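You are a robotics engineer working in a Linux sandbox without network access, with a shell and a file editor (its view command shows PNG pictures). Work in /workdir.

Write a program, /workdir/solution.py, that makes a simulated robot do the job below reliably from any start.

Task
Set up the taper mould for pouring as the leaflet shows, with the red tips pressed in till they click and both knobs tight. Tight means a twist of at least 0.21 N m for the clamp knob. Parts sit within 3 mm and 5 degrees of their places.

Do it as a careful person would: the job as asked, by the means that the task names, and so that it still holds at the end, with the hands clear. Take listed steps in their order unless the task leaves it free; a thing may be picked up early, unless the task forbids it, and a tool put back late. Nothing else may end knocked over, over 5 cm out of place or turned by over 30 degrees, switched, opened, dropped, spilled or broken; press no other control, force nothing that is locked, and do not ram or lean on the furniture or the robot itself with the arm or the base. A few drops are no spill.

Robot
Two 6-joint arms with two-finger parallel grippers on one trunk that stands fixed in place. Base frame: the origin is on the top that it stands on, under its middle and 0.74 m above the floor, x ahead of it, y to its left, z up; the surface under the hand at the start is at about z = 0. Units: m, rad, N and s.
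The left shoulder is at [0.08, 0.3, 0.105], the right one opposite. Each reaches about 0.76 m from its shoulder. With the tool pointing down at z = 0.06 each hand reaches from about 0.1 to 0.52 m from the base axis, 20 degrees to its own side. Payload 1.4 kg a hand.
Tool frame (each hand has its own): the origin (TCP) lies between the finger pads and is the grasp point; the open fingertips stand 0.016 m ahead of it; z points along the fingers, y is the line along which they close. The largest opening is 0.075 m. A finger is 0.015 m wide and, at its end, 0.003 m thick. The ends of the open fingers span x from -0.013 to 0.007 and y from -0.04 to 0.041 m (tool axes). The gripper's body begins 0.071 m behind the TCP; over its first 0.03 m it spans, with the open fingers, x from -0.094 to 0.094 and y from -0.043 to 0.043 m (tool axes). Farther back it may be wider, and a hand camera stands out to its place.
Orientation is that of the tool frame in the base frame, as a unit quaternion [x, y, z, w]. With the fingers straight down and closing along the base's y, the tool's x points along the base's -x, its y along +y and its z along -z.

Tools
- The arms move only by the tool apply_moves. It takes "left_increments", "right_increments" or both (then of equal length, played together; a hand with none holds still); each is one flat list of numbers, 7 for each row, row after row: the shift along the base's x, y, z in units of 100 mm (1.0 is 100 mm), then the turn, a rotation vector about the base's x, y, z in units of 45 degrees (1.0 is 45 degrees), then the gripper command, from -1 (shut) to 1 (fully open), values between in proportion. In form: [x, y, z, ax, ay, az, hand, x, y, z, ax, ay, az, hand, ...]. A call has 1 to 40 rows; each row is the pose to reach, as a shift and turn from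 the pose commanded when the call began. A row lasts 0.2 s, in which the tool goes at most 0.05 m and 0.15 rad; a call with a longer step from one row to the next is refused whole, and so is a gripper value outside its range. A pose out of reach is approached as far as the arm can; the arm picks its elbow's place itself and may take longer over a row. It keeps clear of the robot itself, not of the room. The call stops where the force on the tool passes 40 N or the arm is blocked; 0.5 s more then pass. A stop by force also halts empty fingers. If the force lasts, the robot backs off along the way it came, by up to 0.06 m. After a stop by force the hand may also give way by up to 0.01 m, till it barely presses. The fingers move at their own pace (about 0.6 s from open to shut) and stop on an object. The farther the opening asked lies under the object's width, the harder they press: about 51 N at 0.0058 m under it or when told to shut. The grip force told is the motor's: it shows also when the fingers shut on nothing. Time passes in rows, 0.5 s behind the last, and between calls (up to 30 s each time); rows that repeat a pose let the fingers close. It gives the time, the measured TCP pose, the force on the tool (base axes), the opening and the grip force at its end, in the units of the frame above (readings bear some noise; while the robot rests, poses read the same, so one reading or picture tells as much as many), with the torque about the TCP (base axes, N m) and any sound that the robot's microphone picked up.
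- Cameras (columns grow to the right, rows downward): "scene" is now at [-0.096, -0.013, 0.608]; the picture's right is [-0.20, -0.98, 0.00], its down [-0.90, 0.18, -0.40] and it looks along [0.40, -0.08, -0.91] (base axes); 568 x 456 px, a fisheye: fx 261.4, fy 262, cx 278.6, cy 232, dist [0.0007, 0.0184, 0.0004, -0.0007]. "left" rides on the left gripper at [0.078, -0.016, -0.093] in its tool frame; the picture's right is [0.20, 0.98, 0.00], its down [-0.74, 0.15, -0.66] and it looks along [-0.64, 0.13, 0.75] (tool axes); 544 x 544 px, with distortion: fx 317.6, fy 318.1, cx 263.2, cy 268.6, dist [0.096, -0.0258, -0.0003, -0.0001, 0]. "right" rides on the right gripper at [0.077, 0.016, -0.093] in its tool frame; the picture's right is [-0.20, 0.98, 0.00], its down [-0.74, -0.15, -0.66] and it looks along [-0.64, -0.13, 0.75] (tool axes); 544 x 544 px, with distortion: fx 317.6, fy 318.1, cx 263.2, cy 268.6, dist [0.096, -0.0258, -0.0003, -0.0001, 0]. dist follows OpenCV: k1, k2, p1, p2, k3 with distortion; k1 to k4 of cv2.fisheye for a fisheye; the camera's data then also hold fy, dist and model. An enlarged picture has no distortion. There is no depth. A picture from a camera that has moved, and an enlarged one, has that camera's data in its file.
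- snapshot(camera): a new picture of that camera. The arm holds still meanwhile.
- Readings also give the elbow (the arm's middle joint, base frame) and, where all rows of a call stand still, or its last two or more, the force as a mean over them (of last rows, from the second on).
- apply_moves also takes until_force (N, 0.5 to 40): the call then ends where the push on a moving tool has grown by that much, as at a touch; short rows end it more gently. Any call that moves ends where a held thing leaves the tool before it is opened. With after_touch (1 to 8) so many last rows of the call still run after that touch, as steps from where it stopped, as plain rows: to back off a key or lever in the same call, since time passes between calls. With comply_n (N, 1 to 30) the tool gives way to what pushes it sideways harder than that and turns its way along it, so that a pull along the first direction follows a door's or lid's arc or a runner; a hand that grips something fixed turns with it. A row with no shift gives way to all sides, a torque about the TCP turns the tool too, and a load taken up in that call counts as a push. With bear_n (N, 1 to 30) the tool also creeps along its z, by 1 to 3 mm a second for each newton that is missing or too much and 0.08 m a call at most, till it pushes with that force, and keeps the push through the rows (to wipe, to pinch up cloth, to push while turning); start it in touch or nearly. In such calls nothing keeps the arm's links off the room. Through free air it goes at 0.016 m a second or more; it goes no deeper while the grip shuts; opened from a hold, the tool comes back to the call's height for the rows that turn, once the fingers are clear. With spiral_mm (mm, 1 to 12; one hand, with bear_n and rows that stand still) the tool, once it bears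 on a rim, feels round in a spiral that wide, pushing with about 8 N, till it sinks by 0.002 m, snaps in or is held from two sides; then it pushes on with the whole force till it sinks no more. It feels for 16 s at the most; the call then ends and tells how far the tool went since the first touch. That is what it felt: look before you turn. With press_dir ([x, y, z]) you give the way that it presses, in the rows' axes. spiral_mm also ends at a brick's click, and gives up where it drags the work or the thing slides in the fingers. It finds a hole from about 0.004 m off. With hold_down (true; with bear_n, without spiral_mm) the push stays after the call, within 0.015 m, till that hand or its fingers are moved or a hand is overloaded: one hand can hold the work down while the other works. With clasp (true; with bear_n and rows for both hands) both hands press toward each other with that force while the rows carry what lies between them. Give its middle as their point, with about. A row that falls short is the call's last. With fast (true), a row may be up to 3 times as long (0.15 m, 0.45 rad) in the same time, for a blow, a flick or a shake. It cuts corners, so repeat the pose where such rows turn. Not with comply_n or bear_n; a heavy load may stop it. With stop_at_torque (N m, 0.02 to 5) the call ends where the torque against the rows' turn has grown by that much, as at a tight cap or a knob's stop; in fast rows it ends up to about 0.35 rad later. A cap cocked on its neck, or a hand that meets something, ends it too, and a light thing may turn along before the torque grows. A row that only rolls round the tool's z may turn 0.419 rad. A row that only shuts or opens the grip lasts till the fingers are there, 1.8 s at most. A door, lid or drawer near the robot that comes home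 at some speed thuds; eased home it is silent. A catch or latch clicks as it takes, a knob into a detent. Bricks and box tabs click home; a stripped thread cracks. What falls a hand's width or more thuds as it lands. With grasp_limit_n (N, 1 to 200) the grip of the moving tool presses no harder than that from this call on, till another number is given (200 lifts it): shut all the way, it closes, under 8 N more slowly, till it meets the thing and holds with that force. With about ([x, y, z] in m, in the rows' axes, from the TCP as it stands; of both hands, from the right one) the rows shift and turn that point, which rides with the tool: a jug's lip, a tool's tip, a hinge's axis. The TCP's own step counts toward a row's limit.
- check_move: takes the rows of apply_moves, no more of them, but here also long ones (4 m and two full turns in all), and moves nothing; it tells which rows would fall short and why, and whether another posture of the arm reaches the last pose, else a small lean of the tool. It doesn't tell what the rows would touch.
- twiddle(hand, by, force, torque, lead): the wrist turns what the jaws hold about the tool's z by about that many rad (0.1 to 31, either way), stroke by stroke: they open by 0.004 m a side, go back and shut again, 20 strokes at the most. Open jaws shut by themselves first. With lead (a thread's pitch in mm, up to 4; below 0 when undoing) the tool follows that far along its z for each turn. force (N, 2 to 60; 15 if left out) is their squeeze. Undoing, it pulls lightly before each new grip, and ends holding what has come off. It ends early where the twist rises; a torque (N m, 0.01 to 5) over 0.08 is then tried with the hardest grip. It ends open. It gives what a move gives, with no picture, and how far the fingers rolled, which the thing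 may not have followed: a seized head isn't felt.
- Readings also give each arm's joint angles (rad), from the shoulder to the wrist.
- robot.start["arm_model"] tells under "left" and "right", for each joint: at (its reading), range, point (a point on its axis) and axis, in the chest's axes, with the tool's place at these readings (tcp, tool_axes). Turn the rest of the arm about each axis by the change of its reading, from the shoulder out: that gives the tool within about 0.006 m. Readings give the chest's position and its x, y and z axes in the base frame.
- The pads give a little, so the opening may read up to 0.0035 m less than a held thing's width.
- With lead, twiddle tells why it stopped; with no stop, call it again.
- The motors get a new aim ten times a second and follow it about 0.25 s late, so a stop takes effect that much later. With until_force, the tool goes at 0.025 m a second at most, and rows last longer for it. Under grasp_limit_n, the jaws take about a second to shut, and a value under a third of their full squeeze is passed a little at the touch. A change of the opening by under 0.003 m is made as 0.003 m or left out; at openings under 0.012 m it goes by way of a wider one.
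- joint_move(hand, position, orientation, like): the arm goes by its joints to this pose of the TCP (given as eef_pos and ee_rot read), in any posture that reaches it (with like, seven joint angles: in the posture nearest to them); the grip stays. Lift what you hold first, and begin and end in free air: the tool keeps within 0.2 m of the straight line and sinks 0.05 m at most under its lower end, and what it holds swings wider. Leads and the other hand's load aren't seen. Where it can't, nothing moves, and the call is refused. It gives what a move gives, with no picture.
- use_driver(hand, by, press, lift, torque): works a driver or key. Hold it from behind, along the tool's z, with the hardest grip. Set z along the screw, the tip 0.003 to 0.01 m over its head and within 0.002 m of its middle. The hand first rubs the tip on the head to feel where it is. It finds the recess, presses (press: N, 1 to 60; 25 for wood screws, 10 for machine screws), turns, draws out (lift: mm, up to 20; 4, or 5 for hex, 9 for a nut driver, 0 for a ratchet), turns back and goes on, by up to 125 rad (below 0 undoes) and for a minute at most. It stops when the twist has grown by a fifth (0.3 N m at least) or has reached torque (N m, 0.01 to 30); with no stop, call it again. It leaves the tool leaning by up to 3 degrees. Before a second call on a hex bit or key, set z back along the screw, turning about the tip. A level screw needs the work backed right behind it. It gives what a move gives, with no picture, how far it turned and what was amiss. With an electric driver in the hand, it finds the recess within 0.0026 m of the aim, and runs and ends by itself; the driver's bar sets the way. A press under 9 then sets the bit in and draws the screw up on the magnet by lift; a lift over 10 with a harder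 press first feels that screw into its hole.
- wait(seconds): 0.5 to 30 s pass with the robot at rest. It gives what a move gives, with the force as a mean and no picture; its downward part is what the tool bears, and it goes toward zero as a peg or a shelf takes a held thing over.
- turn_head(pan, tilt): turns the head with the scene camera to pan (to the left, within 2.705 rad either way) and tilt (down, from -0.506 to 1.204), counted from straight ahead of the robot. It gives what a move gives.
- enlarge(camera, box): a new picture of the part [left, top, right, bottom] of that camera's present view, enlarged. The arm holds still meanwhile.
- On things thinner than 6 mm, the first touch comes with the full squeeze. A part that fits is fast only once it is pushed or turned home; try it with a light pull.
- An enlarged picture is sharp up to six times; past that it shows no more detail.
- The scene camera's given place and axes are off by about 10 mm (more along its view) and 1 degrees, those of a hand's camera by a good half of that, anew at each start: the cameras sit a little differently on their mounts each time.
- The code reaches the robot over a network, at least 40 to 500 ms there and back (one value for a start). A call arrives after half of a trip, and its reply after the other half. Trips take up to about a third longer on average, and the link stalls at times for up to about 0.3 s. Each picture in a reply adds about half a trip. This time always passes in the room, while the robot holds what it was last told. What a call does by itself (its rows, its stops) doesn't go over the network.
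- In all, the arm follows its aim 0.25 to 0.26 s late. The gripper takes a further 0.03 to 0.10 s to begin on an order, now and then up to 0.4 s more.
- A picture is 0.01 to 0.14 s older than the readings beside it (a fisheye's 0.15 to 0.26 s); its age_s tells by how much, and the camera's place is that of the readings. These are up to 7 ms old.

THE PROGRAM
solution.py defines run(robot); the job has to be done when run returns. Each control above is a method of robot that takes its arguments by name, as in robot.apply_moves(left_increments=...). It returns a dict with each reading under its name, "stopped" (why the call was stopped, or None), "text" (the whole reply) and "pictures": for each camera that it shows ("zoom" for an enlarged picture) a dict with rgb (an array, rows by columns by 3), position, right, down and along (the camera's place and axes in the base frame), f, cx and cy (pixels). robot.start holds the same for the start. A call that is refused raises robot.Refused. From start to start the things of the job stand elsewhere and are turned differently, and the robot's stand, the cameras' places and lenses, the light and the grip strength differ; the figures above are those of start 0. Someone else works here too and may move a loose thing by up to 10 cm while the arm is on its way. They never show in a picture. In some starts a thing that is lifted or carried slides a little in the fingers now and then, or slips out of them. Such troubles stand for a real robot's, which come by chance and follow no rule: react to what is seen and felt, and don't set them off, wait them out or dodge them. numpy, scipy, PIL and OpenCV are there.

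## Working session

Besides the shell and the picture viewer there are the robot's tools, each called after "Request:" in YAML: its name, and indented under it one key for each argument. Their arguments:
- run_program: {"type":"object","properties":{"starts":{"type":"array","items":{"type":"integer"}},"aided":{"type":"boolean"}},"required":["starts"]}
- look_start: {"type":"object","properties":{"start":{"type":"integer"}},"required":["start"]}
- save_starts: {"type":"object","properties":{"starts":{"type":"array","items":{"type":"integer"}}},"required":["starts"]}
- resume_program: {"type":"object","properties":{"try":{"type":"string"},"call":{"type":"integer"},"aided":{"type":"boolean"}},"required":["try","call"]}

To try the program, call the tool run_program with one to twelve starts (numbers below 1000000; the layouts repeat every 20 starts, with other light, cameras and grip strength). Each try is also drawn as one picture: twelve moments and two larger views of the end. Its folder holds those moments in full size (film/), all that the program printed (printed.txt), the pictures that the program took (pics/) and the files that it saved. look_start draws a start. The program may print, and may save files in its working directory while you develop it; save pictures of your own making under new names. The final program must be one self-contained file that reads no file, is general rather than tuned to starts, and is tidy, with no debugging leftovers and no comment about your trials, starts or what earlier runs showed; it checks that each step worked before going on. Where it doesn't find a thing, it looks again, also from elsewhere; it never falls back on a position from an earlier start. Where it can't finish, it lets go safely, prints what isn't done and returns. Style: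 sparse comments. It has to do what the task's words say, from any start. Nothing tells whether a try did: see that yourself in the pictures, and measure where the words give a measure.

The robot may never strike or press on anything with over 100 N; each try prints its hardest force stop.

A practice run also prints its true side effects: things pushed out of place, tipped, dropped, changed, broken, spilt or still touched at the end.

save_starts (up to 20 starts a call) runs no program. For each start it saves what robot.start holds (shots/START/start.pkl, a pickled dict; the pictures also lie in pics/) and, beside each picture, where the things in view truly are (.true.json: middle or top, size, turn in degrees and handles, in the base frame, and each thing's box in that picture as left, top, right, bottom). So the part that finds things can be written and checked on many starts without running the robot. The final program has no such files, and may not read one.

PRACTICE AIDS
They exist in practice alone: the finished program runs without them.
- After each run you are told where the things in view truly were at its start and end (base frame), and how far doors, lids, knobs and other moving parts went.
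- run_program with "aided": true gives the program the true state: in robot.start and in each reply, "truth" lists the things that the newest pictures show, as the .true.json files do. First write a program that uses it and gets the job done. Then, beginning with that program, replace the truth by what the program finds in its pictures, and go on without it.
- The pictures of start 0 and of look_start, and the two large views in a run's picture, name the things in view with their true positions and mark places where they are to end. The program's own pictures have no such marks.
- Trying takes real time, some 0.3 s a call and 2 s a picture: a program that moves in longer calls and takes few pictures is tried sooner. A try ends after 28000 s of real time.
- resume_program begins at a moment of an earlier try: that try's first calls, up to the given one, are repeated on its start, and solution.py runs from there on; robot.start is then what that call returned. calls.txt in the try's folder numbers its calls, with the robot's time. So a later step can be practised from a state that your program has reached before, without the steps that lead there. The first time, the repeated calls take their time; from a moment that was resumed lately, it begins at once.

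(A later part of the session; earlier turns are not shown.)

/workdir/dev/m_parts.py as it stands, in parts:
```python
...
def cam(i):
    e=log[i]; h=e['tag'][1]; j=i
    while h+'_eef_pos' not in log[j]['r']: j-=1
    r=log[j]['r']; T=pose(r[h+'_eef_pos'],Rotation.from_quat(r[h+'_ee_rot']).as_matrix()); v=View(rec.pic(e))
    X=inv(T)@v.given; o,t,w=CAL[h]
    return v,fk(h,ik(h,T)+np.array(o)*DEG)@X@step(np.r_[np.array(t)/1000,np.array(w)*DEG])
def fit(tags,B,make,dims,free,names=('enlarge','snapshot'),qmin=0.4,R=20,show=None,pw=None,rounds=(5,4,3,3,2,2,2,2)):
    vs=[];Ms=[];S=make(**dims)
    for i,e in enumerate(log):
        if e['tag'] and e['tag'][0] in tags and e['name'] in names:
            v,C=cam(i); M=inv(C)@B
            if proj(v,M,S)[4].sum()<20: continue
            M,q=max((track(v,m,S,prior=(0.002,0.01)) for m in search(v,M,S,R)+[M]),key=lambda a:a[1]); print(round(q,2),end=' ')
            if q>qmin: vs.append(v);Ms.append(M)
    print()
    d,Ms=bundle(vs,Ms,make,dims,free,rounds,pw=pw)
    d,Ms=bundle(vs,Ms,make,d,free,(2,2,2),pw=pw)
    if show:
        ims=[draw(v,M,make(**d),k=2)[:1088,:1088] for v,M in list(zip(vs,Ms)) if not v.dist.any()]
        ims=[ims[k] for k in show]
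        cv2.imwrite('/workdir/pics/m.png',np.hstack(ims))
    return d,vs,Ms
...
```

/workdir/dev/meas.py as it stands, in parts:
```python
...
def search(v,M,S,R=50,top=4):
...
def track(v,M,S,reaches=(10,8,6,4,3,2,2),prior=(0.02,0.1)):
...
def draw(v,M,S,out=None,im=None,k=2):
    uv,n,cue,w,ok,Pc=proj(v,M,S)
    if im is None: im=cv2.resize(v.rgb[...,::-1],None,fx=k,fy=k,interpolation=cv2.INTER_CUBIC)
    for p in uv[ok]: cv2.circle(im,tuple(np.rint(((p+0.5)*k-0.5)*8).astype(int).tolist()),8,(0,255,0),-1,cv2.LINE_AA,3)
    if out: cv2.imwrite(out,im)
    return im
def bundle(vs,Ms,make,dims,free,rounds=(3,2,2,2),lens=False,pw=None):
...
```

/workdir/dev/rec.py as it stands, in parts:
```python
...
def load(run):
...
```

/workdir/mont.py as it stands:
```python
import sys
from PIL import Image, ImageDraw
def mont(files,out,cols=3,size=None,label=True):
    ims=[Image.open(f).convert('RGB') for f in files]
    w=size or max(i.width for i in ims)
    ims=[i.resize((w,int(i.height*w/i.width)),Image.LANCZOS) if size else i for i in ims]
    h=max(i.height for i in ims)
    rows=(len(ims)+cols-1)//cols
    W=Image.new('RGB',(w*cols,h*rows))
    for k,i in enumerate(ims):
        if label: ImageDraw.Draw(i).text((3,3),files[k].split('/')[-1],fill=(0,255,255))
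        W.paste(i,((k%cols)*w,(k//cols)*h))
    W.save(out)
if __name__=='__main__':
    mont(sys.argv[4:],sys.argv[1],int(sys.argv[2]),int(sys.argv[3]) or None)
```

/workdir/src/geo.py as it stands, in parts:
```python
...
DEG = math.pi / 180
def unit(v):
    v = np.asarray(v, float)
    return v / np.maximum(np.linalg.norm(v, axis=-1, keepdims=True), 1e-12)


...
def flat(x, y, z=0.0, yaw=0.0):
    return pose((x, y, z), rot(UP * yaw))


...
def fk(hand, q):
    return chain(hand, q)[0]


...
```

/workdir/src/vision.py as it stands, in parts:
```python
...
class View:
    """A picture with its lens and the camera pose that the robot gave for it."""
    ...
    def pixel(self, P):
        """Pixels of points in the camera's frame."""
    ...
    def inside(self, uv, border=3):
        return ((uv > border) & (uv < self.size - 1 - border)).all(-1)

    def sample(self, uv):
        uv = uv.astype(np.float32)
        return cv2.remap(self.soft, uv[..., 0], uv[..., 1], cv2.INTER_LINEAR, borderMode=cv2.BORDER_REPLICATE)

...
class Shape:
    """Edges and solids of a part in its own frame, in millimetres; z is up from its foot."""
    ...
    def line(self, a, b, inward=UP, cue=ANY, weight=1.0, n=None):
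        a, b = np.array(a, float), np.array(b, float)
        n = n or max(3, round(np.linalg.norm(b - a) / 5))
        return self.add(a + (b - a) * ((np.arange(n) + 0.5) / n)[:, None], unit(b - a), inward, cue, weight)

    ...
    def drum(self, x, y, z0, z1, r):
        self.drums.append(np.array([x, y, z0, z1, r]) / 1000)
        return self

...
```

Request:
run_program:
  starts: [10]
  aided: true

```text
start 10: the program ran to its end; ended at 220 s after 117 calls; force stops 0; side effects: none; picture: runs/012_start10/film.png
truly, at the start (base frame, m): mould base middle [0.256, 0.258, 0.068], turned -84.0 degrees; mould tube middle [0.278, 0.673, 0.06], turned -90.0 degrees; wick pin middle [0.192, 0.02, 0.085], turned -86.0 degrees; mould tube middle [0.278, 0.625, 0.06], turned -90.0 degrees; wick pin middle [0.195, -0.025, 0.085], turned -86.0 degrees; mould tube middle [0.278, 0.577, 0.06], turned -90.0 degrees; wick pin middle [0.198, -0.07, 0.085], turned -86.0 degrees; mould tube middle [0.278, 0.529, 0.06], turned -90.0 degrees; wick pin middle [0.201, -0.114, 0.085], turned -86.0 degrees; mould tube middle [0.278, 0.481, 0.06], turned -90.0 degrees; wick pin middle [0.204, -0.159, 0.085], turned -86.0 degrees; tube brace middle [0.375, 0.071, 0.017], turned -91.0 degrees; pouring trough middle [0.381, 0.444, 0.014], turned -93.0 degrees; wick bridge middle [-0.026, 0.352, 0.006], turned 94.0 degrees; mould tip middle [0.178, 0.544, 0.012], turned 121.0 degrees; mould tip middle [0.113, 0.722, 0.012], turned -77.0 degrees
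truly, at the end (base frame, m): mould base middle [0.256, 0.258, 0.068], turned -84.0 degrees; mould tube middle [0.278, 0.673, 0.06], turned -90.0 degrees; wick pin middle [0.192, 0.02, 0.085], turned -86.0 degrees; mould tube middle [0.278, 0.625, 0.06], turned -90.0 degrees; wick pin middle [0.195, -0.025, 0.085], turned -86.0 degrees; mould tube middle [0.278, 0.577, 0.06], turned -90.0 degrees; wick pin middle [0.198, -0.07, 0.085], turned -86.0 degrees; mould tube middle [0.278, 0.529, 0.06], turned -90.0 degrees; wick pin middle [0.201, -0.114, 0.085], turned -86.0 degrees; mould tube middle [0.278, 0.481, 0.06], turned -90.0 degrees; wick pin middle [0.204, -0.159, 0.085], turned -86.0 degrees; tube brace middle [0.375, 0.071, 0.017], turned -91.0 degrees; pouring trough middle [0.381, 0.444, 0.014], turned -93.0 degrees; wick bridge middle [-0.026, 0.352, 0.006], turned 94.0 degrees; mould tip middle [0.178, 0.544, 0.012], turned 121.0 degrees; mould tip middle [0.113, 0.722, 0.012], turned -77.0 degrees
```

```bash
cd /workdir/dev && cat > m_ramp.py <<'EOF'
from meas import *
import pickle,glob
out=pickle.load(open(glob.glob('/workdir/runs/012*/ramp.pkl')[0],'rb')); h='right'
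for var in range(7):
    A=[];B=[];C=[];D=[];E=[]
    for v,q0,q1,a,c in out:
        if v!=var: continue
        A.append((fk(h,a)-fk(h,q0))[:3,3]*1000); B.append((fk(h,c)-fk(h,q1))[:3,3]*1000); C.append((a-q0)/DEG); D.append((c-q1)/DEG); E.append((c-q1)/DEG*np.sign(q1-q0))
    A,B,C,D,E=map(np.array,(A,B,C,D,E)); r=lambda X:np.sqrt((X**2).mean(0)).round(2)
    print(var,'shake',r(A),'joint mean',C.mean(0).round(2),'sd',C.std(0).round(2),'\n   ramp',r(B),'rel',r(B-A),'mean',D.mean(0).round(2),'sd',D.std(0).round(2),'lead',E.mean(0)[1:4].round(2))
EOF
python3 m_ramp.py
```

```text
0 shake [0.71 0.91 1.49] joint mean [ 0.09 -0.05  0.24 -0.12  0.12  0.07] sd [0.19 0.16 0.12 0.23 0.14 0.22] 
   ramp [0.67 0.67 2.29] rel [0.77 0.41 2.85] mean [ 0.08  0.09 -0.48  0.54  0.11  0.07] sd [0.15 0.32 0.23 0.14 0.11 0.22] lead [-0.23 -0.48 -0.54]
1 shake [1.76 1.03 1.34] joint mean [-0.    0.03  0.07  0.26  0.05 -0.04] sd [0.16 0.21 0.42 0.22 0.07 0.13] 
   ramp [0.75 0.59 0.79] rel [1.37 0.7  1.2 ] mean [-0.01  0.16 -0.1   0.21  0.05 -0.03] sd [0.1  0.2  0.27 0.18 0.08 0.13] lead [-0.05 -0.1  -0.21]
2 shake [1.25 0.67 1.66] joint mean [ 0.02  0.18  0.06  0.04  0.06 -0.07] sd [0.11 0.26 0.38 0.23 0.09 0.18] 
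   ramp [0.52 0.45 1.17] rel [1.13 0.68 1.65] mean [ 0.03  0.24 -0.2   0.29  0.06 -0.06] sd [0.07 0.24 0.26 0.26 0.1  0.16] lead [-0.23 -0.2  -0.29]
3 shake [1.04 0.44 2.4 ] joint mean [-0.02  0.12  0.23 -0.1   0.01 -0.02] sd [0.07 0.08 0.36 0.26 0.05 0.12] 
   ramp [1.42 0.58 1.63] rel [1.14 0.59 2.74] mean [ 0.03  0.09 -0.06  0.34  0.15 -0.01] sd [0.1  0.23 0.21 0.23 0.1  0.13] lead [-0.2  -0.06 -0.34]
4 shake [0.68 0.43 1.58] joint mean [ 0.05  0.11  0.12 -0.03  0.08  0.08] sd [0.06 0.07 0.23 0.21 0.1  0.12] 
   ramp [1.77 1.14 2.01] rel [1.71 1.07 1.37] mean [-0.05  0.23 -0.08  0.35  0.23  0.  ] sd [0.24 0.22 0.38 0.25 0.13 0.22] lead [-0.23 -0.08 -0.35]
5 shake [1.45 1.17 2.3 ] joint mean [-0.02  0.18  0.2  -0.08  0.06 -0.09] sd [0.21 0.21 0.31 0.23 0.13 0.21] 
   ramp [2.54 1.21 2.15] rel [2.61 1.84 1.49] mean [-0.03  0.17  0.02  0.32  0.25  0.03] sd [0.2  0.34 0.75 0.35 0.15 0.25] lead [-0.14  0.02 -0.32]
6 shake [1.68 0.93 2.36] joint mean [-0.04  0.12  0.24  0.09  0.05 -0.15] sd [0.15 0.24 0.35 0.17 0.07 0.25] 
   ramp [2.64 1.24 2.29] rel [2.02 1.14 1.63] mean [-0.01  0.08  0.26  0.26  0.29  0.14] sd [0.12 0.32 0.31 0.17 0.08 0.13] lead [-0.02  0.26 -0.26]
```

```bash
cd /workdir
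cd dev && cat > m_knob.py <<'EOF'
from m_parts import *
def knob(r=15.6,a=0.9,z0=12,h=25,c=0.5):
    S=Shape().drum(0,0,z0,h,r-a)
    t=np.arange(64)*2*np.pi/64; out=np.stack([np.cos(t),np.sin(t),0*t],1)
    for z,k in ((h,c),(z0,0)):
        rr=r-k+a*np.cos(8*t); P=out*rr[:,None]+[0,0,z]
        S.add(P,unit(np.roll(P,-1,0)-np.roll(P,1,0)),-out,DARK,1)
    return S
vs=[];Ms=[]
for i,e in enumerate(log):
    if e['tag'] and e['tag'][0]=='knob':
        v,C=cam(i); S=knob(); best=[]
        for yaw in range(0,45,5):
            M=inv(C)@flat(0.22,-0.168,0,yaw*DEG)
            best+=[track(v,m,S,prior=(0.001,0.01))+(yaw,) for m in search(v,M,S,30,1)]
        M,q,yaw=max(best,key=lambda a:a[1]); print(round(q,2),yaw); vs.append(v); Ms.append(M)
d,Ms=bundle(vs,Ms,knob,dict(r=15.6,a=0.9,z0=12,c=0.5),['a','z0','c'],(8,6,5,4,3,3,2),pw=[1e6]*3+[1e5]*3)
cv2.imwrite('/workdir/pics/m.png',np.hstack([draw(vs[k],Ms[k],knob(**d),k=1) for k in (1,3,5,7)]))
# orthophoto
log=rec.load('012'); W=np.zeros((900,1700,3),np.uint8)
for e in log:
    if e['tag'] and e['tag'][0]=='tile':
        v=View(rec.pic(e)); X,Y=np.meshgrid(0.75-np.arange(900)/1000,1.0-np.arange(1700)/1000,indexing='ij')
        uv=v.pixel(at(inv(v.given),np.stack([X,Y,0*X],-1))); ok=v.inside(uv); W[ok]=v.sample(uv)[ok]
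for k in range(0,1700,100): cv2.line(W,(k,0),(k,899),(0,255,255),1); cv2.putText(W,f'{1-k/1000:.1f}',(k+2,12),0,.45,(0,0,255))
for k in range(50,900,100): cv2.line(W,(0,k),(1699,k),(0,255,255),1); cv2.putText(W,f'{.75-k/1000:.1f}',(2,k-2),0,.45,(0,0,255))
m=cv2.imread('/workdir/pics/m.png'); m=cv2.resize(m,(1700,425))
cv2.imwrite('/workdir/pics/m.png',np.vstack([m,W[...,::-1]]))
EOF
python3 m_knob.py
```

```text
0.59 15
0.15 15
0.47 15
0.22 15
0.68 15
0.19 25
0.61 15
0.25 20
{'a': 0.84, 'z0': 11.95, 'c': 0.53} rms 0.325 lens [0. 0. 0. 0. 0.]
```

View /workdir/pics/m.png

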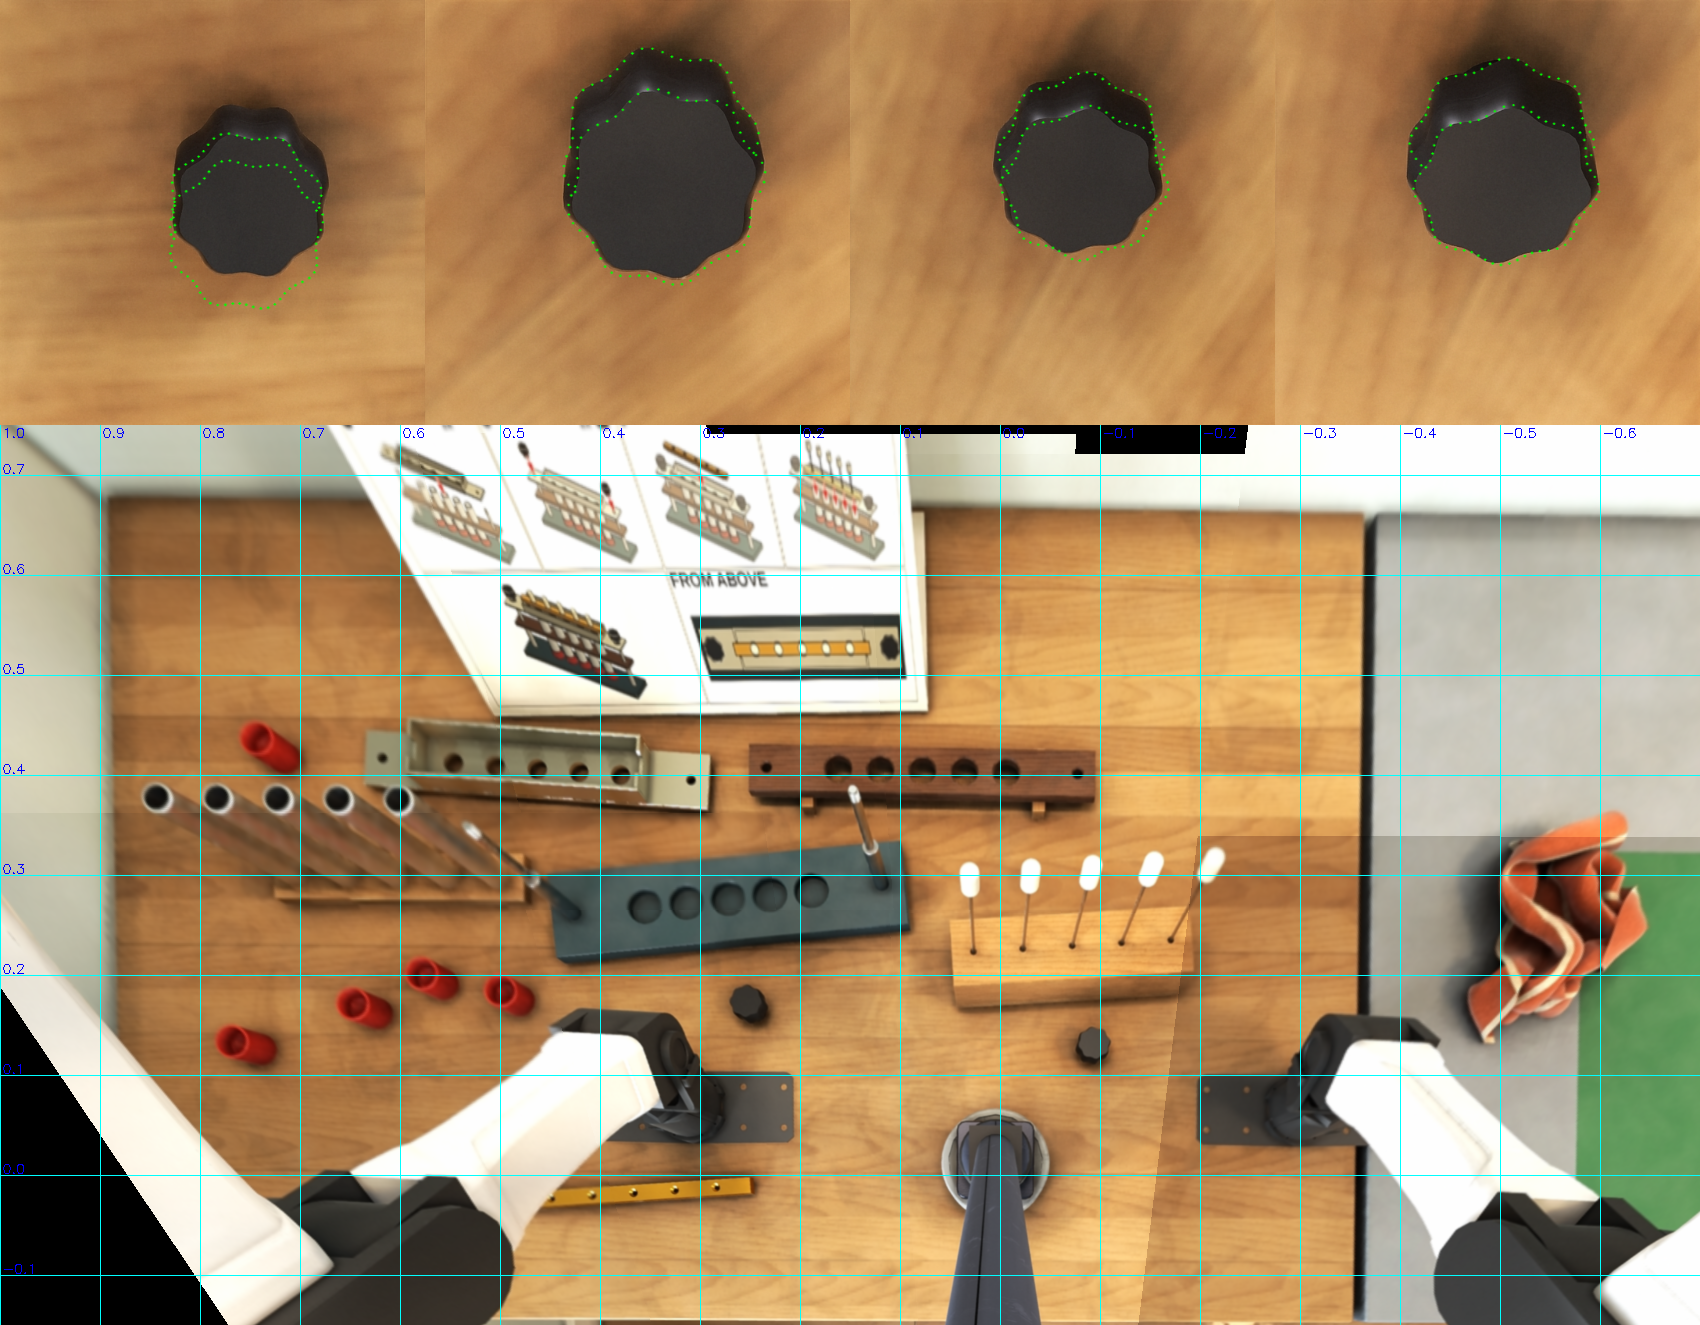

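```bash
cd /workdir
cd dev && python3 m_kin.py | grep -v "lag deg"; cd /workdir/runs/009*/pics; python3 /workdir/mont.py /workdir/pics/m1.png 4 380 $(ls *_zoom.png | sed -n '1p;5p;9p;13p;17p;21p;27p;33p'); ls /workdir/runs/010_start0/film
```

```text
left given cam in tool: spread [0.543 0.294 0.372 0.818 0.936 0.888]
[0] rms mm [0.944 1.766 0.779] deg [0.208 0.151 0.208]
  eye [  5.331   1.558 -12.379] [0.036 0.626 0.296] 
  off [-0.795  0.133  1.143  0.288 -1.011  0.116] 
  comp [ 0.  0.  0.  0.  0. -0.] 
  dir [-0. -0.  0.  0.  0.  0.] 
  play [ 0. -0. -0.  0. -0. -0.]
[0, 1] rms mm [0.887 1.739 0.752] deg [0.191 0.152 0.205]
  eye [  5.586   1.813 -12.505] [0.059 0.668 0.303] 
  off [-0.768 -0.246  2.26  -0.038 -1.023  0.168] 
  comp [ 0.     0.06  -0.186  0.653 -0.293 -0.002] 
  dir [ 0. -0.  0. -0.  0.  0.] 
  play [ 0.  0.  0.  0. -0.  0.]
[0, 1, 2] rms mm [0.834 1.707 0.735] deg [0.187 0.119 0.178]
[0, 1, 3] rms mm [0.888 1.736 0.747] deg [0.191 0.151 0.204]
[0, 1, 2, 3] rms mm [0.834 1.706 0.731] deg [0.187 0.118 0.177]
  eye [  5.466   1.832 -12.728] [0.083 0.677 0.307] 
  off [-0.731 -0.175  1.353 -0.201 -0.997  0.188] 
  comp [ 0.     0.061 -0.097  0.676 -0.314 -0.002] 
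  dir [-0.121 -0.022 -0.029  0.034 -0.103 -0.067] 
  play [ 0.    -0.063  0.456  0.105 -0.077 -0.022]
right given cam in tool: spread [0.343 0.237 0.209 0.862 1.483 0.723]
[0] rms mm [0.863 0.671 0.503] deg [0.122 0.15  0.081]
  eye [-0.801 -1.142  9.028] [-0.088 -0.066  0.314] 
  off [-0.498 -0.554  0.893  0.684  0.383  1.779] 
  comp [ 0.  0. -0.  0.  0. -0.] 
  dir [ 0.  0.  0.  0. -0.  0.] 
  play [ 0.  0.  0. -0. -0.  0.]
[0, 1] rms mm [0.791 0.612 0.462] deg [0.086 0.145 0.072]
  eye [-0.606 -1.38   9.293] [-0.317 -0.05   0.338] 
  off [-0.558 -0.951  0.74   0.76   0.412  1.892] 
  comp [-0.     0.065  0.037  0.257  1.233 -0.008] 
  dir [-0. -0.  0.  0.  0. -0.] 
  play [ 0. -0. -0. -0. -0.  0.]
[0, 1, 2] rms mm [0.77  0.568 0.415] deg [0.078 0.092 0.065]
[0, 1, 3] rms mm [0.794 0.611 0.458] deg [0.089 0.145 0.07 ]
[0, 1, 2, 3] rms mm [0.774 0.567 0.417] deg [0.081 0.09  0.064]
  eye [-0.52  -1.596  9.108] [-0.399 -0.061  0.332] 
  off [-0.553 -0.739  0.572  0.637  0.411  1.955] 
  comp [ 0.     0.086  0.02   0.242  0.812 -0.001] 
  dir [-0.124 -0.06  -0.023 -0.038 -0.046 -0.042] 
  play [-0.    -0.26   0.203  0.198  0.13  -0.011]
00_0s.png
01_0s.png
02_6s.png
03_6s.png
04_6s.png
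05_6s.png
06_7s.png
07_7s.png
08_7s.png
09_7s.png
10_8s.png
11_8s.png
```

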